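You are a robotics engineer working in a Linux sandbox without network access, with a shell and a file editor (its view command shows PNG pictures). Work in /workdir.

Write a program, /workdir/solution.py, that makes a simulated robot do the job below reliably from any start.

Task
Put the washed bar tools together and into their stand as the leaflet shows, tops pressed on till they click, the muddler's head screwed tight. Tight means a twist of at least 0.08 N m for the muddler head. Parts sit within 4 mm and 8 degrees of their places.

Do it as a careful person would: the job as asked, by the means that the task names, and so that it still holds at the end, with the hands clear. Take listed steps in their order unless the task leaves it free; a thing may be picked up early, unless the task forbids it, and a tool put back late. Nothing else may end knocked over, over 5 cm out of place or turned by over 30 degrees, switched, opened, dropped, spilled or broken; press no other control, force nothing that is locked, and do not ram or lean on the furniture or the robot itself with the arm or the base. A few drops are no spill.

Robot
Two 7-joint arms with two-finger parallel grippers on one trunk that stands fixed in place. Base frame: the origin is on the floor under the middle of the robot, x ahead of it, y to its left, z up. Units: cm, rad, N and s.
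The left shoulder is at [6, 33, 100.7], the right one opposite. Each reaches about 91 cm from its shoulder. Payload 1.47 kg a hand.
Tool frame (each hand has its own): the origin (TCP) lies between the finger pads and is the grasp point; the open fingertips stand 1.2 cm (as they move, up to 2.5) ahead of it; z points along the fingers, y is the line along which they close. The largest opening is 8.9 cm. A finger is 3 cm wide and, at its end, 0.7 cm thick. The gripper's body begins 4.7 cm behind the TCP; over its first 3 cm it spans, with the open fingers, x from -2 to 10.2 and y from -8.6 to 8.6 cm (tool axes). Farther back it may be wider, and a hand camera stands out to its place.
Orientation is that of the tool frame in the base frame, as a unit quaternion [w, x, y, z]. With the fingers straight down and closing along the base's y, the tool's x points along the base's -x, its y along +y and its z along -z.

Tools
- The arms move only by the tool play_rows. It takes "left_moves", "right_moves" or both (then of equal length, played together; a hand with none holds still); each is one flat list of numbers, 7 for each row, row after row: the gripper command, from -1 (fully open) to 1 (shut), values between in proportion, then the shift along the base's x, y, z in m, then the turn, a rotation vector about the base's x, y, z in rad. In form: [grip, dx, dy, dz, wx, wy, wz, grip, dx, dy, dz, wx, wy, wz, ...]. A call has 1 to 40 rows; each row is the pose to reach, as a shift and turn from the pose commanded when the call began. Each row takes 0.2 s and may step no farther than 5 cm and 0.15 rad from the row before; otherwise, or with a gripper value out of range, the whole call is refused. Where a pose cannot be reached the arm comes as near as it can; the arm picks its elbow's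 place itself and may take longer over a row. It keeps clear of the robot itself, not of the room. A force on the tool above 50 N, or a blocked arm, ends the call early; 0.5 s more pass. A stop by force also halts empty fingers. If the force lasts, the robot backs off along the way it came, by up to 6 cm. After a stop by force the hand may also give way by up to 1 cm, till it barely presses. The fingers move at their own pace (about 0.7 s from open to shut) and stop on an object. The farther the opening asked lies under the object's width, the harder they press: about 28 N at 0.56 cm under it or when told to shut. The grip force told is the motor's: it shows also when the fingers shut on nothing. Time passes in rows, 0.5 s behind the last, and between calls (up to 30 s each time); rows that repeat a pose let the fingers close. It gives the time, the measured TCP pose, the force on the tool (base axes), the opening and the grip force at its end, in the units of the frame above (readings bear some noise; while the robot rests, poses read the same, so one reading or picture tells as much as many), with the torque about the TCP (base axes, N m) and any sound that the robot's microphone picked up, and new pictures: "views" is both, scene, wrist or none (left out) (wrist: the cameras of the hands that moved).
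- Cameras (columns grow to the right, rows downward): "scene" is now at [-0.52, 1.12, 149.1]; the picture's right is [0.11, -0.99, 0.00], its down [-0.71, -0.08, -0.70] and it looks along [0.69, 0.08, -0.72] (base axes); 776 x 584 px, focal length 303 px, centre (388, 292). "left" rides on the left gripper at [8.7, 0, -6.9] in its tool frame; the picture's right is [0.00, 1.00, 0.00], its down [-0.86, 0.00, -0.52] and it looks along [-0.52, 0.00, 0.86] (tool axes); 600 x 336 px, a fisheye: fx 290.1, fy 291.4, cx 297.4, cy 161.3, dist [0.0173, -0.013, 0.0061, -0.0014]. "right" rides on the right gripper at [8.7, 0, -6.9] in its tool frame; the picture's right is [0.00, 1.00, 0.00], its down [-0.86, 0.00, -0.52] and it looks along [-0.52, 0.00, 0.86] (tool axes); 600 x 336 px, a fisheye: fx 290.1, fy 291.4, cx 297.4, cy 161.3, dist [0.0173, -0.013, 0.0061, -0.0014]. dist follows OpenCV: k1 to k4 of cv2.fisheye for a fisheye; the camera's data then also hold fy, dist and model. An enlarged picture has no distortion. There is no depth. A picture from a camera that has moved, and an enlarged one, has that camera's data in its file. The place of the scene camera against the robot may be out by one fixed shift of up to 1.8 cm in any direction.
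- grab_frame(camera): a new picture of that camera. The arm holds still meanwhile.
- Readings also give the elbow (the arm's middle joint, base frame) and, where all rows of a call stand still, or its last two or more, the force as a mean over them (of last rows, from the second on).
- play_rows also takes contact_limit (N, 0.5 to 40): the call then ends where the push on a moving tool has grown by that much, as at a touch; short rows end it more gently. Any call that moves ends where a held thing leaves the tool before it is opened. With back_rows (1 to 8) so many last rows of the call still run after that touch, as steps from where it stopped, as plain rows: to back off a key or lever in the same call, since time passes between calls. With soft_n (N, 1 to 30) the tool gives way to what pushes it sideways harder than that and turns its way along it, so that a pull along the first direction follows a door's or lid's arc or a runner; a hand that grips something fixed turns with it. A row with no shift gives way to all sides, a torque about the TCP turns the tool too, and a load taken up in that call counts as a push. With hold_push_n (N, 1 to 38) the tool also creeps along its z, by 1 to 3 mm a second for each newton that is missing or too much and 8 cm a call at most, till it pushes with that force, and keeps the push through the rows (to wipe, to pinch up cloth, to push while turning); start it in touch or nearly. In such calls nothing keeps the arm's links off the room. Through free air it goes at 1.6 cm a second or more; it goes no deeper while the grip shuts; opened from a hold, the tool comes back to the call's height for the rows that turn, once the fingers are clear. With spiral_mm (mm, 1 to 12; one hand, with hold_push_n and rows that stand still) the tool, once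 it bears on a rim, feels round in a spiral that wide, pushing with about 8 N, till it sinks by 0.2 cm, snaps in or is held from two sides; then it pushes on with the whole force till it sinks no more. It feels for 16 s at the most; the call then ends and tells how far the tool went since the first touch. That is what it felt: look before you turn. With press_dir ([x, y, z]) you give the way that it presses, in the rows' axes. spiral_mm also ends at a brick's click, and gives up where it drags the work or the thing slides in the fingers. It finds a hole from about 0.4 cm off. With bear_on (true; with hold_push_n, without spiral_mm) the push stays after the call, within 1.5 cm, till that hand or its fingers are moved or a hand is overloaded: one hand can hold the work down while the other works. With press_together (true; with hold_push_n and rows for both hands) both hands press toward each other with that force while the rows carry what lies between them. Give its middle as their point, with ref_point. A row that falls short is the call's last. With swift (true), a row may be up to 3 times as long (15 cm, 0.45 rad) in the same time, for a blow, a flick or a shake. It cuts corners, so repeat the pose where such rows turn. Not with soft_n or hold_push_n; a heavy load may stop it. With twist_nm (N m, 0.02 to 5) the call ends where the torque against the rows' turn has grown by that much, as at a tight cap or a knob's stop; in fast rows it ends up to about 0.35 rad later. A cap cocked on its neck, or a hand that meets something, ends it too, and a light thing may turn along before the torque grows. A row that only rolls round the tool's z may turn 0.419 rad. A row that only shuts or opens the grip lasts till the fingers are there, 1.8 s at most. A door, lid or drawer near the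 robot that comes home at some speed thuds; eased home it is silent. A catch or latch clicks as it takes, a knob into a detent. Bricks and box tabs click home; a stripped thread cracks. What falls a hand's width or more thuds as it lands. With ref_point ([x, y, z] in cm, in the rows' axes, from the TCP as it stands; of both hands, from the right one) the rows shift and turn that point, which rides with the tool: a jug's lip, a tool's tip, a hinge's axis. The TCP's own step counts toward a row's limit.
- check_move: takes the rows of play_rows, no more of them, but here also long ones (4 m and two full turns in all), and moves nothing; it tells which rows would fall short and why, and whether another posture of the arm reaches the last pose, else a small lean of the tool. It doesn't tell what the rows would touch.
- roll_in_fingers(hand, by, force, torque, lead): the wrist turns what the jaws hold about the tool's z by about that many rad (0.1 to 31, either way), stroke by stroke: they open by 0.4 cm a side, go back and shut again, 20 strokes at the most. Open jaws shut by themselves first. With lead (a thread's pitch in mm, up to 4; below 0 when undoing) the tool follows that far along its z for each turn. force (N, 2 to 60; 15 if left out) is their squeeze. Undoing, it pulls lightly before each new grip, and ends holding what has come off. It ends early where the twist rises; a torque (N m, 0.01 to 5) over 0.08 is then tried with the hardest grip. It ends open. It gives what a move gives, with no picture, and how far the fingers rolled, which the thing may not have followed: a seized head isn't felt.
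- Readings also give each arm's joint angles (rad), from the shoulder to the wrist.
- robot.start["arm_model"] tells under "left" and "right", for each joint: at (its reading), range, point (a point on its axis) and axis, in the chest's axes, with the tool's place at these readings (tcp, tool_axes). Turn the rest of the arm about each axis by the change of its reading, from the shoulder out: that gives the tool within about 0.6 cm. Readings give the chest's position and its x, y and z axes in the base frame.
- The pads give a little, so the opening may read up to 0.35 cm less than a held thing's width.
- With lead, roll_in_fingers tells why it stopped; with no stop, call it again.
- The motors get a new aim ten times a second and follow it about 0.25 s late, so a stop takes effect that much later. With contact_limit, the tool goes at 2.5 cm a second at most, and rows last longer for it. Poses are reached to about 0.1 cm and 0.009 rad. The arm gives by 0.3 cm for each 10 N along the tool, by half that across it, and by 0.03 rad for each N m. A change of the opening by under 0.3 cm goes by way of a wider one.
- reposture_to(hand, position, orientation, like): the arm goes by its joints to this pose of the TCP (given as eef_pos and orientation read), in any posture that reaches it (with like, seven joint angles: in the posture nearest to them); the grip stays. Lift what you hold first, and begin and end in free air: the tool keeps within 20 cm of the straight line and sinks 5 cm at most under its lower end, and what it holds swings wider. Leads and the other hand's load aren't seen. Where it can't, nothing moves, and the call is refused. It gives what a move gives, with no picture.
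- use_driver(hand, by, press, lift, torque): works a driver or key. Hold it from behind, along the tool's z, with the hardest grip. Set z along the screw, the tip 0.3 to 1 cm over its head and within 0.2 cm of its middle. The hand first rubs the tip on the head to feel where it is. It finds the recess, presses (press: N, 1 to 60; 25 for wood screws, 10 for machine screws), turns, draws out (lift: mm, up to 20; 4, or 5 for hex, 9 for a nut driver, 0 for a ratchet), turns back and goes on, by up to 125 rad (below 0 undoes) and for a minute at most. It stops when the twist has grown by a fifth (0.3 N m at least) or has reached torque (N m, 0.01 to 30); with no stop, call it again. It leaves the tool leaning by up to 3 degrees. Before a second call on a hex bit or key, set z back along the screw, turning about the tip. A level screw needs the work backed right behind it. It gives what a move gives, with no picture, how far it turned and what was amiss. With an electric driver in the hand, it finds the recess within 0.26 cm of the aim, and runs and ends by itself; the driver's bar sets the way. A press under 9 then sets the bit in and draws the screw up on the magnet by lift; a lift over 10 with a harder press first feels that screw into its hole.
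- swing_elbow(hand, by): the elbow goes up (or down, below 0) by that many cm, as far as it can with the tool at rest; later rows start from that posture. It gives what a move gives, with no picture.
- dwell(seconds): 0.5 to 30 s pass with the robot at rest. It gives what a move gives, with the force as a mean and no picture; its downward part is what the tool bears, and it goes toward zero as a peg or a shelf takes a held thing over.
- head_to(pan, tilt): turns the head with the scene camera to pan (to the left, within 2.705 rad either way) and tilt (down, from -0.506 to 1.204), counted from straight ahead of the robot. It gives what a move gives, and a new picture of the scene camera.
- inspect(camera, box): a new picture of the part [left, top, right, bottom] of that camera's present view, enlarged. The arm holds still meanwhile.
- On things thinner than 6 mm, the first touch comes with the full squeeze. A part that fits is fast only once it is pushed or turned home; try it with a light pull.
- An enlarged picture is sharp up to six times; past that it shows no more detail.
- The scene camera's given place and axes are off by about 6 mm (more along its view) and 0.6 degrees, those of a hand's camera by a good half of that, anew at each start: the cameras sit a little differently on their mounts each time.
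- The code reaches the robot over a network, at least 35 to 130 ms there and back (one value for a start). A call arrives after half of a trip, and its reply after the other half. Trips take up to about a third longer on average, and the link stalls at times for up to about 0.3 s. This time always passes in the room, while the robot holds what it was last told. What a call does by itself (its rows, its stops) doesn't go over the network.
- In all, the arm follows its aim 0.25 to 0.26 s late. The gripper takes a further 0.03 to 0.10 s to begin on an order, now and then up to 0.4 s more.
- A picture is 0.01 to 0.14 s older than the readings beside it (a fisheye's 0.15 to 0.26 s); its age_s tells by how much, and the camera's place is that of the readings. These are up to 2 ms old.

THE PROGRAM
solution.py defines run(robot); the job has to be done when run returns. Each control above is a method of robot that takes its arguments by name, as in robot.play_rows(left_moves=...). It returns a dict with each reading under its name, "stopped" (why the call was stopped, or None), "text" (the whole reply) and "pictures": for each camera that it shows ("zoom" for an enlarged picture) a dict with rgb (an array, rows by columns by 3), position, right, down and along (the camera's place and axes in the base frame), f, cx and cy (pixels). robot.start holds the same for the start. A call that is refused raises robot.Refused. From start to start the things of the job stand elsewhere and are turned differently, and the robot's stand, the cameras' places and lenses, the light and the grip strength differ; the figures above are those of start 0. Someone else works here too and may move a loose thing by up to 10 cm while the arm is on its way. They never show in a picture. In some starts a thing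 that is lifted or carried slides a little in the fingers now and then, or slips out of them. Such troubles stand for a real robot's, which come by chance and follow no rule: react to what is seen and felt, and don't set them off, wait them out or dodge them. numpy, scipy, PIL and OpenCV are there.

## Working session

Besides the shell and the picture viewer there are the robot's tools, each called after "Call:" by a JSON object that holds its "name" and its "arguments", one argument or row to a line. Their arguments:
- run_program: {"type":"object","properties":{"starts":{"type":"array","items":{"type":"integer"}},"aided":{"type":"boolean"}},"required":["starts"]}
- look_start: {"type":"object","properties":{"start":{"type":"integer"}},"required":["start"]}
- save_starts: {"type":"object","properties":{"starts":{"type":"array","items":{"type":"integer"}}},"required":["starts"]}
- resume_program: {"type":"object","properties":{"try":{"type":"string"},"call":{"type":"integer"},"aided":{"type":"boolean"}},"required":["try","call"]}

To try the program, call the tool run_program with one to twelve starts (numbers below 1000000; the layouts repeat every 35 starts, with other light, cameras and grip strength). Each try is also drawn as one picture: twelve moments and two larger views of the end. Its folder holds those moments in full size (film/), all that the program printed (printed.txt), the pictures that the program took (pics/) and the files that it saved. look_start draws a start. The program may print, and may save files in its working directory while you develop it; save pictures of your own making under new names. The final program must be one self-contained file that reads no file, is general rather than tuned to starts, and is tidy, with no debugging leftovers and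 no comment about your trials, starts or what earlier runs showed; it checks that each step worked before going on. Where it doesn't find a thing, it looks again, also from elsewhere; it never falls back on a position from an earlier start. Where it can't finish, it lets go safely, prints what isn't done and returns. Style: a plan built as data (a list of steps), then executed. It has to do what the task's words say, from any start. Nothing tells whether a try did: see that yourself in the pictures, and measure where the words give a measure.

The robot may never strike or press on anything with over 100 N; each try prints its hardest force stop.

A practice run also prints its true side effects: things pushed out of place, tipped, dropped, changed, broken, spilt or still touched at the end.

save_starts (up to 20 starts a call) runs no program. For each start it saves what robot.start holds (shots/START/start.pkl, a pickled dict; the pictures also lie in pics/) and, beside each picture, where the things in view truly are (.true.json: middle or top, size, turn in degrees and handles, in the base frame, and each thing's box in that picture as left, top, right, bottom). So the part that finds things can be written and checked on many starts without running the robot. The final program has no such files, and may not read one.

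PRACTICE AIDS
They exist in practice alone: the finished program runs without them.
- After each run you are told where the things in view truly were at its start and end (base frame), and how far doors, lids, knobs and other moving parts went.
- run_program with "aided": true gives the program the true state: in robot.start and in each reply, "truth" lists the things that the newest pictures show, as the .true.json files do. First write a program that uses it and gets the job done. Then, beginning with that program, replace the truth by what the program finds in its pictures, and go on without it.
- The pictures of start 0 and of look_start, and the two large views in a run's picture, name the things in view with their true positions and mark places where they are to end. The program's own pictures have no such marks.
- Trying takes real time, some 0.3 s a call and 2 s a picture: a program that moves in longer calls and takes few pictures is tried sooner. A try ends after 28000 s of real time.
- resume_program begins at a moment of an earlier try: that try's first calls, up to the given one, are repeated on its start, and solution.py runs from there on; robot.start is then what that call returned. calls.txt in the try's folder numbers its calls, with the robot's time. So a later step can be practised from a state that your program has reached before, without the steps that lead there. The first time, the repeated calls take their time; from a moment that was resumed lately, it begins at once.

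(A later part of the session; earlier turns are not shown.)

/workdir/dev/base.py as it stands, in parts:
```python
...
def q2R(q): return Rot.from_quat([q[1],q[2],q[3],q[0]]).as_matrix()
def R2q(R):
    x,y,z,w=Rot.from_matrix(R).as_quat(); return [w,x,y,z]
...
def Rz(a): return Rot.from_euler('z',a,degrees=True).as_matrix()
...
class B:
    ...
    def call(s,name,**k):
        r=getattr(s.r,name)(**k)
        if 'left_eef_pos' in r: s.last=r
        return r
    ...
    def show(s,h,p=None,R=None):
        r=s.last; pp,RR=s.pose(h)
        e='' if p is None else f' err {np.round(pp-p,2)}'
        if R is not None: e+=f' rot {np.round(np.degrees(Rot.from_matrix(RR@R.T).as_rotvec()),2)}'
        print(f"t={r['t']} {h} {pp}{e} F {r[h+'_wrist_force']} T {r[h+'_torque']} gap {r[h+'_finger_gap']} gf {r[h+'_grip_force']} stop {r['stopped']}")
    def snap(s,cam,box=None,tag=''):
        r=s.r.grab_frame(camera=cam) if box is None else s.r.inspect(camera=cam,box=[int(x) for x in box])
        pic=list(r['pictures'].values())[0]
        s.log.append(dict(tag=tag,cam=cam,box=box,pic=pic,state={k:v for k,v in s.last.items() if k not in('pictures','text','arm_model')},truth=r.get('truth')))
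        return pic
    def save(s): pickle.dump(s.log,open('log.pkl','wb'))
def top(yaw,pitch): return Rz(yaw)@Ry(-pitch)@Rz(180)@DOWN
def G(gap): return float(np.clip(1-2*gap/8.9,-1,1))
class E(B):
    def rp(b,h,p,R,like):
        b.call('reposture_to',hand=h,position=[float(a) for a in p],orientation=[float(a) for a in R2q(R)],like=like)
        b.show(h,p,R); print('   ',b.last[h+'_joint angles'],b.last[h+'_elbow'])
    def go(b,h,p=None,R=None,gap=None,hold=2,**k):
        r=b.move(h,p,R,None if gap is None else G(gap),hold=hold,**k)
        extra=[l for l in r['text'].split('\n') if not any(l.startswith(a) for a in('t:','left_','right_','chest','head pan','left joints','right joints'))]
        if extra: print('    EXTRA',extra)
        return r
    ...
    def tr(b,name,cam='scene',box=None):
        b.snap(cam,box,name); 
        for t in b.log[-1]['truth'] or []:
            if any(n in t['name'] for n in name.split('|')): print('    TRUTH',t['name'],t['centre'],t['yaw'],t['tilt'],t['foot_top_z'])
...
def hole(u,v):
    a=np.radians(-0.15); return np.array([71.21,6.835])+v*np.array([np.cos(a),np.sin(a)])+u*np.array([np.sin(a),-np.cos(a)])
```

View /tmp/a.png

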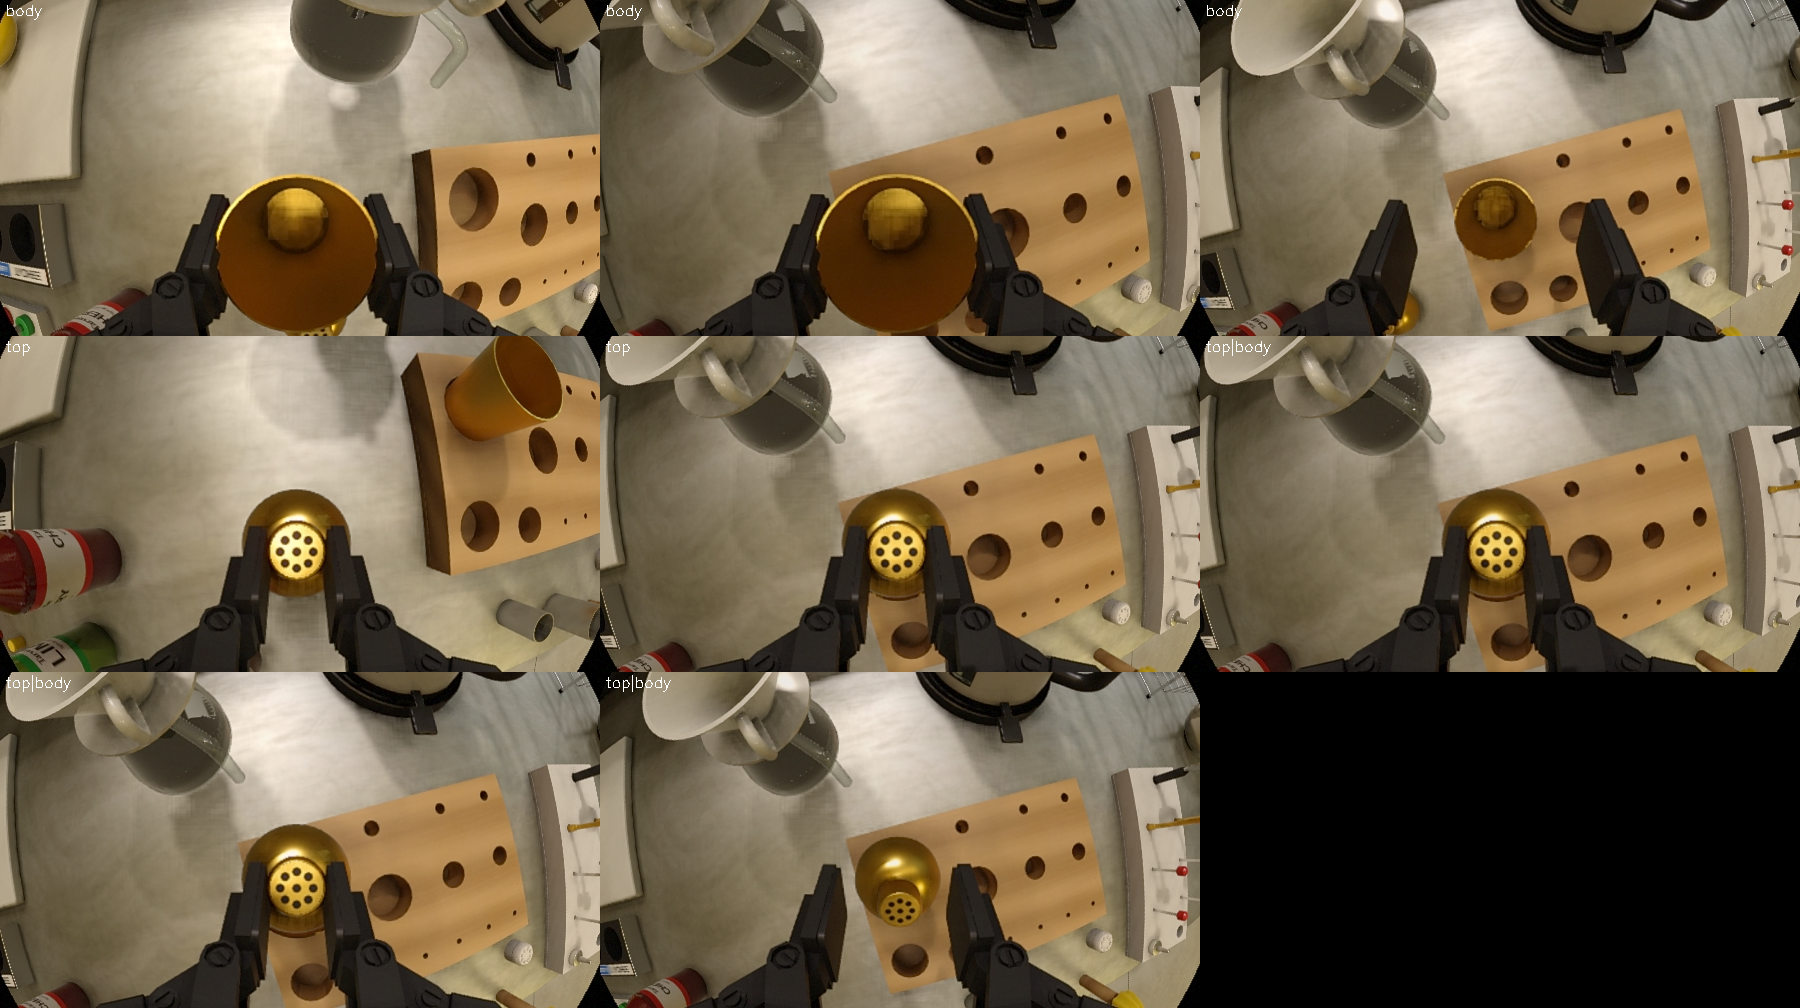

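```bash
cd /workdir; ls -la --time-style=full-iso runs/006_start0 runs/006_start0/pics | head -40;  cat > dev/e5.py <<'EOF'
def run(robot):
    b=E(robot); L='left'
    t0=time.time()
    b.rp(L,[50,30,110],top(-10,35),[-.3,-.3,-.5,1.8,0,1.2,0])
    R=top(-15,35)
    for p,step in (([70,14,100],3),([70,14,96],1),([70,14.3,96],1),([70.2,14.3,96],1),([70.2,14.3,95.9],1),([70.2,14.2,95.9],1),([55,20,98],3)):
        b.go(L,p,R,hold=0,step=step)
        for i in range(4):
            b.call('dwell',seconds=.5); b.show(L,np.array(p),R)
    t1=time.time(); print('real',t1-t0,b.last['t'])
    b.call('dwell',seconds=30); print('real dwell',time.time()-t1); t1=time.time()
    for i in range(5): b.snap(L)
    print('real 5 fisheye',time.time()-t1); t1=time.time()
    for i in range(5): b.snap(L,[200,50,400,250])
    print('real 5 zoom',time.time()-t1); t1=time.time()
    for i in range(5): b.snap('scene',[200,50,400,250])
    print('real 5 scene zoom',time.time()-t1); t1=time.time()
    b.go(L,[50,40,110],R,step=.6); print('real long move',time.time()-t1)
    import os; print(os.cpu_count())
EOF
cat dev/base.py dev/e5.py > solution.py
```

```text
runs/006_start0:
total 6156
drwxr-xr-x 4 agent agent    4096 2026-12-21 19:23:50.024051047 +0000 .
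drwxr-xr-x 7 agent agent    4096 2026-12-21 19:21:10.388051047 +0000 ..
-rw-r--r-- 1 agent agent     839 1970-01-01 00:00:00.000000000 +0000 calls.txt
drwxr-xr-x 2 agent agent    4096 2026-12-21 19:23:49.996051047 +0000 film
-rw-r--r-- 1 agent agent 1374205 1970-01-01 00:00:00.000000000 +0000 film.png
-rw-r--r-- 1 agent agent 4889665 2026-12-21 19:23:34.376051047 +0000 log.pkl
drwxr-xr-x 2 agent agent    4096 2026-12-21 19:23:34.352647080 +0000 pics
-rw-r--r-- 1 agent agent    6033 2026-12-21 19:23:34.368051047 +0000 printed.txt
-rw-r--r-- 1 agent agent    4909 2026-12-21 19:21:10.395241278 +0000 solution.py

runs/006_start0/pics:
total 3160
drwxr-xr-x 2 agent agent   4096 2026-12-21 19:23:34.352647080 +0000 .
drwxr-xr-x 4 agent agent   4096 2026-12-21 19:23:50.024051047 +0000 ..
-rw-r--r-- 1 agent agent    270 1970-01-01 00:00:00.000000000 +0000 000_left.json
-rw-r--r-- 1 agent agent 266962 1970-01-01 00:00:00.000000000 +0000 000_left.png
-rw-r--r-- 1 agent agent    272 1970-01-01 00:00:00.000000000 +0000 000_right.json
-rw-r--r-- 1 agent agent 258685 1970-01-01 00:00:00.000000000 +0000 000_right.png
-rw-r--r-- 1 agent agent    193 1970-01-01 00:00:00.000000000 +0000 000_scene.json
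-rw-r--r-- 1 agent agent 577731 1970-01-01 00:00:00.000000000 +0000 000_scene.png
-rw-r--r-- 1 agent agent    277 1970-01-01 00:00:00.000000000 +0000 010_left.json
-rw-r--r-- 1 agent agent 256237 1970-01-01 00:00:00.000000000 +0000 010_left.png
-rw-r--r-- 1 agent agent    277 1970-01-01 00:00:00.000000000 +0000 016_left.json
-rw-r--r-- 1 agent agent 246116 1970-01-01 00:00:00.000000000 +0000 016_left.png
-rw-r--r-- 1 agent agent    277 1970-01-01 00:00:00.000000000 +0000 021_left.json
-rw-r--r-- 1 agent agent 262819 1970-01-01 00:00:00.000000000 +0000 021_left.png
-rw-r--r-- 1 agent agent    276 1970-01-01 00:00:00.000000000 +0000 029_left.json
-rw-r--r-- 1 agent agent 249261 1970-01-01 00:00:00.000000000 +0000 029_left.png
-rw-r--r-- 1 agent agent    272 1970-01-01 00:00:00.000000000 +0000 035_left.json
-rw-r--r-- 1 agent agent 259364 1970-01-01 00:00:00.000000000 +0000 035_left.png
-rw-r--r-- 1 agent agent    277 1970-01-01 00:00:00.000000000 +0000 037_left.json
-rw-r--r-- 1 agent agent 258020 1970-01-01 00:00:00.000000000 +0000 037_left.png
-rw-r--r-- 1 agent agent    276 1970-01-01 00:00:00.000000000 +0000 048_left.json
-rw-r--r-- 1 agent agent 259435 1970-01-01 00:00:00.000000000 +0000 048_left.png
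-rw-r--r-- 1 agent agent    275 1970-01-01 00:00:00.000000000 +0000 052_left.json
-rw-r--r-- 1 agent agent 260480 1970-01-01 00:00:00.000000000 +0000 052_left.png
```

Call:
{"name": "run_program", "arguments": {
  "starts": [0]
}}

```text
start 0: the program ran to its end; ended at 85 s after 53 calls; force stops 0; side effects: none; picture: runs/007_start0/film.png
truly, at the start (base frame, cm): brass shaker body middle [74.8, 28.6, 84.9], turned -86.0 degrees; bitters bottle middle [57.2, 33.4, 84.8], turned -75.0 degrees; wooden muddler handle middle [54.1, 17.4, 86.9], turned -72.0 degrees; large thimble measure middle [55.3, 1.9, 83.3], turned 49.0 degrees; small thimble measure middle [57.1, 9.2, 82.7], turned 44.0 degrees; brass stirrer middle [70.5, -18.2, 89.9], turned -98.0 degrees; brass stirrer middle [69.6, -25.2, 89.9], turned -98.0 degrees; cocktail pick middle [65.1, -17.6, 85.1], turned -98.0 degrees; cocktail pick middle [59.7, -16.8, 85.1], turned -98.0 degrees; cocktail pick middle [64.1, -24.5, 85.1], turned -98.0 degrees; cocktail pick middle [58.8, -23.8, 85.1], turned -98.0 degrees; julep strainer middle [76.0, -22.5, 87.6], turned -98.0 degrees; lemon reamer middle [53.3, -5.9, 86.3], turned -1.0 degrees; brass strainer top middle [66.2, 27.8, 82.5], turned 175.0 degrees; brass shaker cap middle [55.3, 22.9, 81.0], turned 91.0 degrees; muddler head middle [58.6, -8.3, 81.3], turned 62.0 degrees
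truly, at the end (base frame, cm): brass shaker body middle [74.8, 28.6, 84.9], turned -86.0 degrees; bitters bottle middle [57.2, 33.4, 84.8], turned -75.0 degrees; wooden muddler handle middle [54.1, 17.4, 86.9], turned -72.0 degrees; large thimble measure middle [55.3, 1.9, 83.3], turned 49.0 degrees; small thimble measure middle [57.1, 9.2, 82.7], turned 44.0 degrees; brass stirrer middle [70.5, -18.2, 89.9], turned -98.0 degrees; brass stirrer middle [69.6, -25.2, 89.9], turned -98.0 degrees; cocktail pick middle [65.1, -17.6, 85.1], turned -98.0 degrees; cocktail pick middle [59.7, -16.8, 85.1], turned -98.0 degrees; cocktail pick middle [64.1, -24.5, 85.1], turned -98.0 degrees; cocktail pick middle [58.8, -23.8, 85.1], turned -98.0 degrees; julep strainer middle [76.0, -22.5, 87.6], turned -98.0 degrees; lemon reamer middle [53.3, -5.9, 86.3], turned -1.0 degrees; brass strainer top middle [66.2, 27.8, 82.5], turned 175.0 degrees; brass shaker cap middle [55.3, 22.9, 81.0], turned 91.0 degrees; muddler head middle [58.6, -8.3, 81.3], turned 62.0 degrees
.02 -0.01] rot [-0.1  -0.32  0.28] F [-0.8, -0.5, -0.7] T [-0.02, -0.02, 0.0] gap 8.89 gf 0.0 stop None
t=29.6 left [70.24 14.28 95.87] err [ 0.04 -0.02 -0.03] rot [-0.05 -0.22  0.17] F [-0.7, 0.5, -0.5] T [-0.01, 0.03, 0.0] gap 8.89 gf 0.1 stop None
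t=30.7 left [70.24 14.29 95.87] err [ 0.04 -0.01 -0.03] rot [-0.05 -0.22  0.17] F [-0.5, -0.7, 0.1] T [0.01, 0.03, -0.01] gap 8.89 gf 0.0 stop None
t=31.8 left [70.24 14.28 95.87] err [ 0.04 -0.02 -0.03] rot [-0.05 -0.22  0.17] F [0.0, 0.3, 0.0] T [0.0, -0.02, -0.02] gap 8.89 gf 0.1 stop None
t=32.9 left [70.24 14.28 95.87] err [ 0.04 -0.02 -0.03] rot [-0.05 -0.22  0.17] F [-0.3, 0.0, 0.2] T [-0.02, 0.02, 0.01] gap 8.89 gf 0.1 stop None
t=33.6 left [70.19 14.17 95.85] err [-0.01 -0.03 -0.05] rot [ 0.02  0.14 -0.3 ] F [0.2, 0.5, -0.8] T [0.01, -0.05, 0.0] gap 8.89 gf 0.1 stop None
t=34.7 left [70.2  14.21 95.88] err [ 0.    0.01 -0.02] rot [-0.01  0.14 -0.19] F [0.6, -0.1, 0.1] T [0.0, 0.03, 0.01] gap 8.89 gf 0.0 stop None
t=35.8 left [70.2  14.21 95.87] err [ 0.    0.01 -0.03] rot [-0.01  0.14 -0.19] F [0.4, 0.0, -1.5] T [0.01, 0.02, 0.0] gap 8.89 gf 0.1 stop None
t=36.9 left [70.2  14.21 95.88] err [ 0.    0.01 -0.02] rot [-0.01  0.14 -0.19] F [-0.6, 0.5, 0.1] T [0.0, -0.03, -0.03] gap 8.89 gf 0.1 stop None
t=37.9 left [70.2  14.21 95.87] err [ 0.    0.01 -0.03] rot [-0.01  0.14 -0.19] F [0.5, -0.5, -0.2] T [0.01, 0.02, 0.02] gap 8.89 gf 0.0 stop None
t=39.7 left [54.97 20.05 98.  ] err [-0.03  0.05  0.  ] rot [-0.08 -0.1  -0.09] F [0.1, -0.4, 0.2] T [-0.01, 0.05, -0.04] gap 8.89 gf 0.2 stop None
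t=40.8 left [54.98 20.05 98.04] err [-0.02  0.05  0.04] rot [-0.01  0.14 -0.19] F [-0.7, -0.4, -0.7] T [0.03, 0.01, -0.01] gap 8.89 gf 0.1 stop None
t=41.9 left [54.98 20.05 98.03] err [-0.02  0.05  0.03] rot [-0.01  0.14 -0.19] F [-0.2, -0.2, 0.0] T [0.0, 0.03, 0.03] gap 8.89 gf 0.1 stop None
t=43.0 left [54.98 20.05 98.03] err [-0.02  0.05  0.03] rot [-0.01  0.14 -0.19] F [-0.1, 0.4, -0.4] T [0.0, 0.02, -0.01] gap 8.89 gf 0.0 stop None
t=44.0 left [54.98 20.05 98.03] err [-0.02  0.05  0.03] rot [-0.01  0.14 -0.19] F [0.1, -1.1, 0.5] T [0.03, 0.02, 0.0] gap 8.89 gf 0.1 stop None
real 72.61768841743469 44.0
real dwell 39.23595952987671
real 5 fisheye 9.864969491958618
real 5 zoom 7.877866506576538
real 5 scene zoom 6.288046360015869
t=84.7 left [ 49.99  39.98 110.08] err [-0.01 -0.02  0.08] rot [ 0.06 -0.23  0.2 ] F [0.0, 0.6, -0.6] T [-0.01, 0.01, -0.01] gap 8.89 gf 0.0 stop None
real long move 11.690913915634155
2
```

```bash
cd /workdir; head -50 runs/007*/printed.txt | cut -c1-120
```

```text
t=3.3 left [ 50.04  30.02 110.05] err [0.04 0.02 0.05] rot [-0.1  -0.15 -0.01] F [-0.6, 0.6, 0.2] T [0.04, -0.01, -0.01]
    [-0.059, -0.565, 0.086, 2.421, 0.206, 0.686, -0.265] [-5.1, 32.01, 128.24]
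t=6.7 left [70.07 14.05 99.96] err [ 0.07  0.05 -0.04] rot [ 0.2   0.37 -0.01] F [0.4, -0.4, 0.6] T [0.02, 0.01, 0.01] g
t=7.8 left [70.06 14.04 99.97] err [ 0.06  0.04 -0.03] rot [ 0.2   0.37 -0.01] F [-0.3, 0.4, -0.3] T [0.01, 0.03, 0.03] 
t=8.8 left [70.06 14.04 99.97] err [ 0.06  0.04 -0.03] rot [ 0.2   0.37 -0.01] F [0.1, 0.5, 0.6] T [0.0, 0.03, 0.03] gap
t=9.9 left [70.06 14.05 99.97] err [ 0.06  0.05 -0.03] rot [ 0.2   0.37 -0.01] F [0.1, -0.3, 0.5] T [0.0, 0.0, 0.01] gap
t=11.0 left [70.06 14.04 99.97] err [ 0.06  0.04 -0.03] rot [ 0.2   0.37 -0.01] F [-0.2, 0.1, -0.4] T [0.0, 0.01, -0.01]
t=13.1 left [69.87 13.9  96.04] err [-0.13 -0.1   0.04] rot [-0.2  -0.2  -0.12] F [0.4, 0.5, -0.4] T [0.01, 0.02, 0.0] g
t=14.2 left [69.87 13.9  96.03] err [-0.13 -0.1   0.03] rot [-0.2  -0.2  -0.12] F [-0.8, -0.3, 0.6] T [0.02, 0.02, -0.05
t=15.2 left [69.87 13.9  96.03] err [-0.13 -0.1   0.03] rot [-0.2  -0.2  -0.12] F [0.2, -0.9, -0.1] T [-0.02, 0.01, 0.0]
t=16.3 left [69.87 13.9  96.03] err [-0.13 -0.1   0.03] rot [-0.2  -0.2  -0.12] F [-0.1, 0.0, -0.1] T [-0.01, 0.02, -0.0
t=17.4 left [69.87 13.9  96.03] err [-0.13 -0.1   0.03] rot [-0.2  -0.2  -0.12] F [-0.3, 1.2, 0.1] T [0.03, 0.02, -0.04]
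t=18.2 left [70.06 14.22 96.03] err [ 0.06 -0.08  0.03] rot [ 0.17 -0.14 -0.13] F [0.1, 0.1, -0.5] T [-0.01, -0.01, 0.0]
t=19.2 left [70.05 14.23 96.04] err [ 0.05 -0.07  0.04] rot [ 0.17 -0.14 -0.13] F [-0.3, 0.3, 0.0] T [-0.01, 0.01, 0.02]
t=20.4 left [70.05 14.23 96.03] err [ 0.05 -0.07  0.03] rot [ 0.17 -0.14 -0.13] F [-0.4, -0.4, 0.1] T [-0.01, 0.0, 0.0] 
t=21.5 left [70.05 14.23 96.03] err [ 0.05 -0.07  0.03] rot [ 0.17 -0.14 -0.13] F [0.1, 0.3, -0.4] T [0.0, 0.01, -0.01] 
t=22.6 left [70.05 14.23 96.03] err [ 0.05 -0.07  0.03] rot [ 0.17 -0.14 -0.13] F [-0.2, -0.7, -0.2] T [-0.03, -0.02, 0.
t=23.4 left [70.13 14.32 95.94] err [-0.07  0.02 -0.06] rot [-0.24  0.28  0.21] F [0.0, 0.6, -0.6] T [0.0, 0.01, 0.0] ga
t=24.5 left [70.14 14.37 95.98] err [-0.06  0.07 -0.02] rot [-0.13  0.27  0.24] F [0.3, 0.1, -0.3] T [0.0, 0.0, 0.05] ga
t=25.6 left [70.14 14.37 95.98] err [-0.06  0.07 -0.02] rot [-0.13  0.27  0.24] F [0.2, 0.2, -0.8] T [0.02, -0.02, -0.01
t=26.6 left [70.14 14.36 95.98] err [-0.06  0.06 -0.02] rot [-0.13  0.27  0.24] F [0.8, 0.2, 0.6] T [0.04, 0.01, 0.0] ga
t=27.8 left [70.14 14.35 95.98] err [-0.06  0.05 -0.02] rot [-0.13  0.27  0.24] F [-0.5, 1.1, -0.1] T [0.04, -0.05, -0.0
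t=28.6 left [70.26 14.32 95.89] err [ 0.06  0.02 -0.01] rot [-0.1  -0.32  0.28] F [-0.8, -0.5, -0.7] T [-0.02, -0.02, 0.
t=29.6 left [70.24 14.28 95.87] err [ 0.04 -0.02 -0.03] rot [-0.05 -0.22  0.17] F [-0.7, 0.5, -0.5] T [-0.01, 0.03, 0.0]
t=30.7 left [70.24 14.29 95.87] err [ 0.04 -0.01 -0.03] rot [-0.05 -0.22  0.17] F [-0.5, -0.7, 0.1] T [0.01, 0.03, -0.01
t=31.8 left [70.24 14.28 95.87] err [ 0.04 -0.02 -0.03] rot [-0.05 -0.22  0.17] F [0.0, 0.3, 0.0] T [0.0, -0.02, -0.02] 
t=32.9 left [70.24 14.28 95.87] err [ 0.04 -0.02 -0.03] rot [-0.05 -0.22  0.17] F [-0.3, 0.0, 0.2] T [-0.02, 0.02, 0.01]
t=33.6 left [70.19 14.17 95.85] err [-0.01 -0.03 -0.05] rot [ 0.02  0.14 -0.3 ] F [0.2, 0.5, -0.8] T [0.01, -0.05, 0.0] 
t=34.7 left [70.2  14.21 95.88] err [ 0.    0.01 -0.02] rot [-0.01  0.14 -0.19] F [0.6, -0.1, 0.1] T [0.0, 0.03, 0.01] g
t=35.8 left [70.2  14.21 95.87] err [ 0.    0.01 -0.03] rot [-0.01  0.14 -0.19] F [0.4, 0.0, -1.5] T [0.01, 0.02, 0.0] g
t=36.9 left [70.2  14.21 95.88] err [ 0.    0.01 -0.02] rot [-0.01  0.14 -0.19] F [-0.6, 0.5, 0.1] T [0.0, -0.03, -0.03]
t=37.9 left [70.2  14.21 95.87] err [ 0.    0.01 -0.03] rot [-0.01  0.14 -0.19] F [0.5, -0.5, -0.2] T [0.01, 0.02, 0.02]
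t=39.7 left [54.97 20.05 98.  ] err [-0.03  0.05  0.  ] rot [-0.08 -0.1  -0.09] F [0.1, -0.4, 0.2] T [-0.01, 0.05, -0.04
t=40.8 left [54.98 20.05 98.04] err [-0.02  0.05  0.04] rot [-0.01  0.14 -0.19] F [-0.7, -0.4, -0.7] T [0.03, 0.01, -0.0
t=41.9 left [54.98 20.05 98.03] err [-0.02  0.05  0.03] rot [-0.01  0.14 -0.19] F [-0.2, -0.2, 0.0] T [0.0, 0.03, 0.03] 
t=43.0 left [54.98 20.05 98.03] err [-0.02  0.05  0.03] rot [-0.01  0.14 -0.19] F [-0.1, 0.4, -0.4] T [0.0, 0.02, -0.01]
t=44.0 left [54.98 20.05 98.03] err [-0.02  0.05  0.03] rot [-0.01  0.14 -0.19] F [0.1, -1.1, 0.5] T [0.03, 0.02, 0.0] g
real 72.61768841743469 44.0
real dwell 39.23595952987671
real 5 fisheye 9.864969491958618
real 5 zoom 7.877866506576538
real 5 scene zoom 6.288046360015869
t=84.7 left [ 49.99  39.98 110.08] err [-0.01 -0.02  0.08] rot [ 0.06 -0.23  0.2 ] F [0.0, 0.6, -0.6] T [-0.01, 0.01, -0
real long move 11.690913915634155
2
```

```bash
cd /workdir; cat > dev/base2.py <<'EOF'
TIPG=[0,1,2.2,4.5,6.7,8.9]; TIPZ=[2.45,2.55,2.55,2.45,2.0,1.2]
class H:
    def __init__(s,robot,h,sh):
        s.r=robot; s.h=h; s.sh=sh; s.grip=-1; s.sync()
    def meas(s): return np.array(s.sh.last[s.h+'_eef_pos']),q2R(s.sh.last[s.h+'_orientation'])
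    def sync(s): s.p,s.R=s.meas()
    def rp(s,p,R,like):
        s.sh.call('reposture_to',hand=s.h,position=[float(a) for a in p],orientation=[float(a) for a in R2q(R)],like=like); s.p,s.R=np.array(p,float),R; s.show('rp')
    def show(s,tag=''):
        r=s.sh.last;h=s.h;p,R=s.meas()
        extra=[l[:150] for l in r['text'].split('\n') if not any(l.startswith(a) for a in('t:','left_','right_','chest','head pan','left joints','right joints'))]
        print(f"{r['t']} {h[0]} {tag} {p} e{np.round(p-s.p,2)} {np.round(np.degrees(Rot.from_matrix(R@s.R.T).as_rotvec()),1)} F{r[h+'_wrist_force']} T{r[h+'_torque']} g{r[h+'_finger_gap']}/{r[h+'_grip_force']}",*extra)
    def path(s,poses,gap=None,tag='',**k):
        if gap is not None: s.grip=G(gap)
        for i in range(0,len(poses),40):
            ch=poses[i:i+40]; rows=[]
            for p,R in ch: rows+=[s.grip]+list((p-s.p)/100)+list(Rot.from_matrix(R@s.R.T).as_rotvec())
            r=s.sh.call('play_rows',**{s.h+'_moves':[float(x) for x in rows]},**k)
            if r['stopped']: s.sync(); break
            s.p,s.R=ch[-1]
        s.show(tag); return r
    def line(s,a,b,step=4,rstep=.13):
        w=Rot.from_matrix(b[1]@a[1].T).as_rotvec(); n=int(max(1,np.ceil(np.linalg.norm(b[0]-a[0])/step),np.ceil(np.linalg.norm(w)/rstep)))
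        return [(a[0]+(b[0]-a[0])*i/n,Rot.from_rotvec(w*i/n).as_matrix()@a[1]) for i in range(1,n+1)]
    def via(s,way,step=4,hold=0,**k):
        P=[];a=(s.p,s.R)
        for p,R in way: b=(np.array(p,float),R); P+=s.line(a,b,step); a=b
        return s.path(P+[a]*hold,**k)
    def by(s,d,**k): return s.via([(s.p+np.array(d,float),s.R)],**k)
    def trim(s,p,R,n=2):
        for i in range(n):
            pm,Rm=s.meas(); e=p-pm
            if np.linalg.norm(e)<.04: break
            s.via([(s.p+.6*e,s.R)],tag='trim'); print('     left',np.round(p-s.meas()[0],2))
def gpose(xy,zc,yaw,pitch,w,ahead=.4):
    # zc: height of the finger's lowest corner
    R=top(yaw,pitch); tip=np.interp(w,TIPG,TIPZ); f=np.array([np.cos(np.radians(yaw)),np.sin(np.radians(yaw)),0])
    return np.r_[xy,zc]-ahead*f-R@[-1.5,0,tip],R
def up(p,z): return np.r_[p[:2],z]
def pick(a,xy,zc,yaw,pitch,w,z=102,op=1.4,ahead=.4):
    p,R=gpose(xy,zc,yaw,pitch,w,ahead)
    a.via([(up(a.p,max(a.p[2],z)),a.R),(up(p,z),R),(p+[0,0,2],R)],gap=w+op,tag='pre'); a.via([(p,R)],step=1,tag='down'); a.trim(p,R,1); a.by([0,0,0],gap=0,tag='shut')
def over(a,xy,zc,yaw,pitch,w,z=102,ahead=.4):
    p,R=gpose(xy,zc,yaw,pitch,w,ahead)
    a.via([(up(a.p,z),a.R),(up(p,z),R),(p+[0,0,1],R),(p,R)],hold=1,tag='over'); a.trim(p,R); print('   ',a.sh.last[a.h+'_joint angles'])
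EOF
cat > dev/e6.py <<'EOF'
def run(robot):
    b=E(robot); L=H(robot,'left',b); R=H(robot,'right',b)
    T={t['name']:np.array(t['centre'][:2]) for t in robot.start['truth']}
    if abs(T['brass shaker body'][0]-74.8)>.2:
        b.call('dwell',seconds=30);b.call('dwell',seconds=30); return
    R.rp([50,-40,110],top(10,35),[-.3,-.3,-.5,1.8,0,1.2,0])
    L.rp([50,30,110],top(-10,35),[-.3,-.3,-.5,1.8,0,1.2,0])
    # handle first: the thread is the main unknown
    pick(L,T['wooden muddler handle'],89,-20,30,2.2)
    over(L,hole(6.4,0),89+4.5,-20,30,2.2,z=103); b.tr('handle','left')
    L.by([0,0,-4.5],step=.5,contact_limit=4,tag='in'); L.by([0,0,0],gap=3.4); L.by([0,0,10]); b.tr('handle','left')
    pick(R,T['muddler head'],80.9,45,30,2.7,z=104)
    R.by([0,0,18]); b.tr('head','right')
    over(R,hole(6.4,0),94.6+.9+.5,65,30,2.7,z=104); b.tr('head|handle','right')
    R.by([0,0,-2.2],step=.25,contact_limit=3,tag='on'); b.tr('head|handle','right')
    c=np.r_[hole(6.4,0),0]
    def turn(deg,dz,step,**k):
        n=int(np.ceil(abs(deg)/step)); P=[(c+Rz(deg*i/n)@(R.p-c)+[0,0,dz*i/n],Rz(deg*i/n)@R.R) for i in range(1,n+1)]
        return R.path(P,**k)
    R.by([0,0,-.1],hold=1,tag='push')
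    for i in range(4):
        turn(-80,-.04,8,tag='turn',twist_nm=.12); b.tr('head|handle','right'); print(b.last['right_joint angles'])
        R.by([0,0,0],gap=3.6); turn(80,0,8,tag='back'); R.by([0,0,0],gap=0)
    b.save()
EOF
cat dev/base.py dev/base2.py dev/e6.py > solution.py
```

```text
(no output)
```

Call:
{"name": "run_program", "arguments": {
  "starts": [0,1,2],
  "aided": true
}}

```text
start 0: the program ran to its end; ended at 63 s after 46 calls; force stops 1, the hardest at 51 N; side effects: none; picture: runs/008_start0/film.png
truly, at the start (base frame, cm): brass shaker body middle [74.8, 28.6, 84.9], turned -86.0 degrees; bitters bottle middle [57.2, 33.4, 84.8], turned -75.0 degrees; wooden muddler handle middle [54.1, 17.4, 86.9], turned -72.0 degrees; large thimble measure middle [55.3, 1.9, 83.3], turned 49.0 degrees; small thimble measure middle [57.1, 9.2, 82.7], turned 44.0 degrees; brass stirrer middle [70.5, -18.2, 89.9], turned -98.0 degrees; brass stirrer middle [69.6, -25.2, 89.9], turned -98.0 degrees; cocktail pick middle [65.1, -17.6, 85.1], turned -98.0 degrees; cocktail pick middle [59.7, -16.8, 85.1], turned -98.0 degrees; cocktail pick middle [64.1, -24.5, 85.1], turned -98.0 degrees; cocktail pick middle [58.8, -23.8, 85.1], turned -98.0 degrees; julep strainer middle [76.0, -22.5, 87.6], turned -98.0 degrees; lemon reamer middle [53.3, -5.9, 86.3], turned -1.0 degrees; brass strainer top middle [66.2, 27.8, 82.5], turned 175.0 degrees; brass shaker cap middle [55.3, 22.9, 81.0], turned 91.0 degrees; muddler head middle [58.6, -8.3, 81.3], turned 62.0 degrees
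truly, at the end (base frame, cm): brass shaker body middle [74.8, 28.6, 84.9], turned -86.0 degrees; bitters bottle middle [57.2, 33.4, 84.8], turned -75.0 degrees; wooden muddler handle middle [71.3, 0.5, 87.7], turned -72.0 degrees; large thimble measure middle [56.1, 1.7, 83.3], turned 47.0 degrees; small thimble measure middle [57.1, 9.2, 82.7], turned 44.0 degrees; brass stirrer middle [70.5, -18.2, 89.9], turned -98.0 degrees; brass stirrer middle [69.6, -25.2, 89.9], turned -98.0 degrees; cocktail pick middle [65.1, -17.6, 85.1], turned -98.0 degrees; cocktail pick middle [59.7, -16.8, 85.1], turned -98.0 degrees; cocktail pick middle [64.1, -24.5, 85.1], turned -98.0 degrees; cocktail pick middle [58.8, -23.8, 85.1], turned -98.0 degrees; julep strainer middle [76.0, -22.5, 87.6], turned -98.0 degrees; lemon reamer middle [53.6, 0.2, 81.5], turned 31.0 degrees; brass strainer top middle [66.2, 27.8, 82.5], turned 175.0 degrees; brass shaker cap middle [55.3, 22.9, 81.0], turned 91.0 degrees; muddler head middle [69.4, 4.0, 85.3], turned 30.0 degrees
 -0.033]
46.6 r  [ 70.15   0.18 100.26] e[ 0.11 -0.21 -0.03] [-0.2  0.1 -0.2] F[-0.1, 0.2, 0.8] T[0.0, -0.04, 0.02] g3.62/0.1 stops so far: 1, the hardest at 51 N
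48.9 r back [ 70.9   -0.93 100.35] e[-0.14 -0.22  0.06] [  0.4  -0.2 -11.5] F[0.4, -1.9, 1.8] T[0.25, 0.09, -0.02] g3.62/0.1 right hand out of reach, approached as far as the arm can: row 9 (row 9: the arm is stretched; short by 0.2 cm and 0.052 rad) stops so far: 1, the hardest at 51 N
50.1 r  [ 70.93  -0.93 100.31] e[-0.11 -0.22  0.02] [  0.3  -0.2 -11.3] F[-0.7, -2.8, 1.2] T[0.32, -0.06, 0.03] g0.01/22.5 stops so far: 1, the hardest at 51 N
53.2 r turn [6.9790e+01 9.0000e-02 1.0017e+02] e[-0.25 -0.3  -0.08] [ -0.    0.3 -11.5] F[-3.2, -1.9, -0.2] T[0.12, -0.17, 0.14] g0.01/22.7 stops so far: 1, the hardest at 51 N
    TRUTH wooden muddler handle [71.3, 0.5, 87.7] -72.0 0 [80.8, 94.6]
    TRUTH muddler head [69.4, 4.0, 85.3] 30.0 180 [84.0, 86.7]
[0.454, 0.466, 0.049, 1.548, -0.208, 0.56, 0.309]
54.5 r  [6.9820e+01 8.0000e-02 1.0015e+02] e[-0.22 -0.31 -0.1 ] [ -0.2  -0.  -11.5] F[-3.2, -1.2, 0.7] T[0.15, -0.2, 0.12] g3.58/0.0 stops so far: 1, the hardest at 51 N
57.1 r back [ 70.86  -1.04 100.34] e[-0.18 -0.33  0.09] [  0.1  -0.5 -11.5] F[-0.8, -1.7, 0.9] T[0.2, -0.02, 0.03] g3.58/0.0 stops so far: 1, the hardest at 51 N
58.3 r  [ 70.8   -0.99 100.3 ] e[-0.24 -0.28  0.05] [  0.2  -0.3 -11.6] F[-0.3, -2.4, 0.8] T[0.32, 0.06, 0.02] g0.0/22.8 stops so far: 1, the hardest at 51 N
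59.2 r turn [ 70.97  -0.82 100.59] e[0. 0. 0.] [0. 0. 0.] F[0.1, -1.1, 1.9] T[-0.08, 0.0, 0.01] g0.0/22.7 stops so far: 1, the hardest at 51 N stopped in row 2 (right hand): the torque grew by the amount asked; the commanded pose is now the measured one
    TRUTH wooden muddler handle [71.3, 0.5, 87.7] -72.0 0 [80.8, 94.6]
    TRUTH muddler head [69.4, 4.0, 85.3] 30.0 180 [84.0, 86.7]
[0.079, 1.014, 0.621, 0.635, 0.052, 1.407, -1.306]
60.4 r  [ 70.91  -0.81 100.24] e[-0.06  0.01 -0.35] [-0.3  0.4  0. ] F[0.4, 0.5, 0.9] T[0.02, 0.01, 0.04] g3.59/0.0 stops so far: 1, the hardest at 51 N
61.4 r back [ 70.83  -0.87 100.28] e[-1.56 -0.87 -0.31] [ -0.6  -0.2 -77.7] F[-0.1, -0.2, 0.8] T[0.03, -0.01, 0.01] g3.59/0.1 right hand out of reach, approached as far as the arm can: row 1 (row 1: the arm is stretched; short by 0.2 cm and 0.105 rad) stops so far: 1, the hardest at 51 N
62.6 r  [ 70.83  -0.86 100.27] e[-1.56 -0.86 -0.32] [ -0.6  -0.2 -77.7] F[0.2, 0.7, 0.4] T[0.01, 0.02, 0.03] g0.02/22.9 stops so far: 1, the hardest at 51 N

start 1: the program ran to its end; ended at 61 s after 2 calls; force stops 0; side effects: none; picture: runs/008_start1/film.png
truly, at the start (base frame, cm): brass shaker body middle [69.1, 34.4, 84.9], turned 173.0 degrees; bitters bottle middle [49.5, 30.7, 84.8], turned 89.0 degrees; wooden muddler handle middle [65.3, 22.2, 86.9], turned -55.0 degrees; large thimble measure middle [44.3, 1.1, 83.3], turned 146.0 degrees; small thimble measure middle [67.8, -28.0, 82.7], turned -16.0 degrees; brass stirrer middle [60.5, -14.0, 89.9], turned -92.0 degrees; brass stirrer middle [60.2, -21.0, 89.9], turned -92.0 degrees; cocktail pick middle [55.0, -13.8, 85.1], turned -92.0 degrees; cocktail pick middle [49.6, -13.6, 85.1], turned -92.0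 degrees; cocktail pick middle [54.7, -20.8, 85.1], turned -92.0 degrees; cocktail pick middle [49.3, -20.6, 85.1], turned -92.0 degrees; julep strainer middle [66.3, -17.7, 87.6], turned -92.0 degrees; lemon reamer middle [49.4, -28.0, 86.3], turned -127.0 degrees; brass strainer top middle [58.5, 30.3, 82.5], turned -130.0 degrees; brass shaker cap middle [46.5, 13.2, 81.0], turned 132.0 degrees; muddler head middle [53.7, 38.7, 81.3], turned -145.0 degrees
truly, at the end (base frame, cm): brass shaker body middle [69.1, 34.4, 84.9], turned 173.0 degrees; bitters bottle middle [49.5, 30.7, 84.8], turned 89.0 degrees; wooden muddler handle middle [65.3, 22.2, 86.9], turned -55.0 degrees; large thimble measure middle [44.3, 1.1, 83.3], turned 146.0 degrees; small thimble measure middle [67.8, -28.0, 82.7], turned -16.0 degrees; brass stirrer middle [60.5, -14.0, 89.9], turned -92.0 degrees; brass stirrer middle [60.2, -21.0, 89.9], turned -92.0 degrees; cocktail pick middle [55.0, -13.8, 85.1], turned -92.0 degrees; cocktail pick middle [49.6, -13.6, 85.1], turned -92.0 degrees; cocktail pick middle [54.7, -20.8, 85.1], turned -92.0 degrees; cocktail pick middle [49.3, -20.6, 85.1], turned -92.0 degrees; julep strainer middle [66.3, -17.7, 87.6], turned -92.0 degrees; lemon reamer middle [49.4, -28.0, 86.3], turned -127.0 degrees; brass strainer top middle [58.5, 30.3, 82.5], turned -130.0 degrees; brass shaker cap middle [46.5, 13.2, 81.0], turned 132.0 degrees; muddler head middle [53.7, 38.7, 81.3], turned -145.0 degrees

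start 2: the program ran to its end; ended at 61 s after 2 calls; force stops 0; side effects: none; picture: runs/008_start2/film.png
truly, at the start (base frame, cm): brass shaker body middle [73.4, 35.6, 84.9], turned -123.0 degrees; bitters bottle middle [82.1, 39.9, 84.8], turned 151.0 degrees; wooden muddler handle middle [59.8, 23.3, 86.9], turned -79.0 degrees; large thimble measure middle [66.3, 26.2, 83.3], turned -35.0 degrees; small thimble measure middle [60.6, 29.3, 82.7], turned 26.0 degrees; brass stirrer middle [66.6, -15.1, 89.9], turned -93.0 degrees; brass stirrer middle [66.2, -22.1, 89.9], turned -93.0 degrees; cocktail pick middle [61.1, -14.9, 85.1], turned -93.0 degrees; cocktail pick middle [55.7, -14.6, 85.1], turned -93.0 degrees; cocktail pick middle [60.8, -21.9, 85.1], turned -93.0 degrees; cocktail pick middle [55.4, -21.6, 85.1], turned -93.0 degrees; julep strainer middle [72.4, -18.9, 87.6], turned -93.0 degrees; lemon reamer middle [61.2, -30.2, 86.3], turned -103.0 degrees; brass strainer top middle [50.3, 39.2, 82.5], turned -56.0 degrees; brass shaker cap middle [50.8, 16.9, 81.0], turned -110.0 degrees; muddler head middle [50.9, 10.3, 81.3], turned -42.0 degrees
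truly, at the end (base frame, cm): brass shaker body middle [73.4, 35.6, 84.9], turned -123.0 degrees; bitters bottle middle [82.1, 39.9, 84.8], turned 151.0 degrees; wooden muddler handle middle [59.8, 23.3, 86.9], turned -79.0 degrees; large thimble measure middle [66.3, 26.2, 83.3], turned -35.0 degrees; small thimble measure middle [60.6, 29.3, 82.7], turned 26.0 degrees; brass stirrer middle [66.6, -15.1, 89.9], turned -93.0 degrees; brass stirrer middle [66.2, -22.1, 89.9], turned -93.0 degrees; cocktail pick middle [61.1, -14.9, 85.1], turned -93.0 degrees; cocktail pick middle [55.7, -14.6, 85.1], turned -93.0 degrees; cocktail pick middle [60.8, -21.9, 85.1], turned -93.0 degrees; cocktail pick middle [55.4, -21.6, 85.1], turned -93.0 degrees; julep strainer middle [72.4, -18.9, 87.6], turned -93.0 degrees; lemon reamer middle [61.2, -30.2, 86.3], turned -103.0 degrees; brass strainer top middle [50.3, 39.2, 82.5], turned -56.0 degrees; brass shaker cap middle [50.8, 16.9, 81.0], turned -110.0 degrees; muddler head middle [50.9, 10.3, 81.3], turned -42.0 degrees
```

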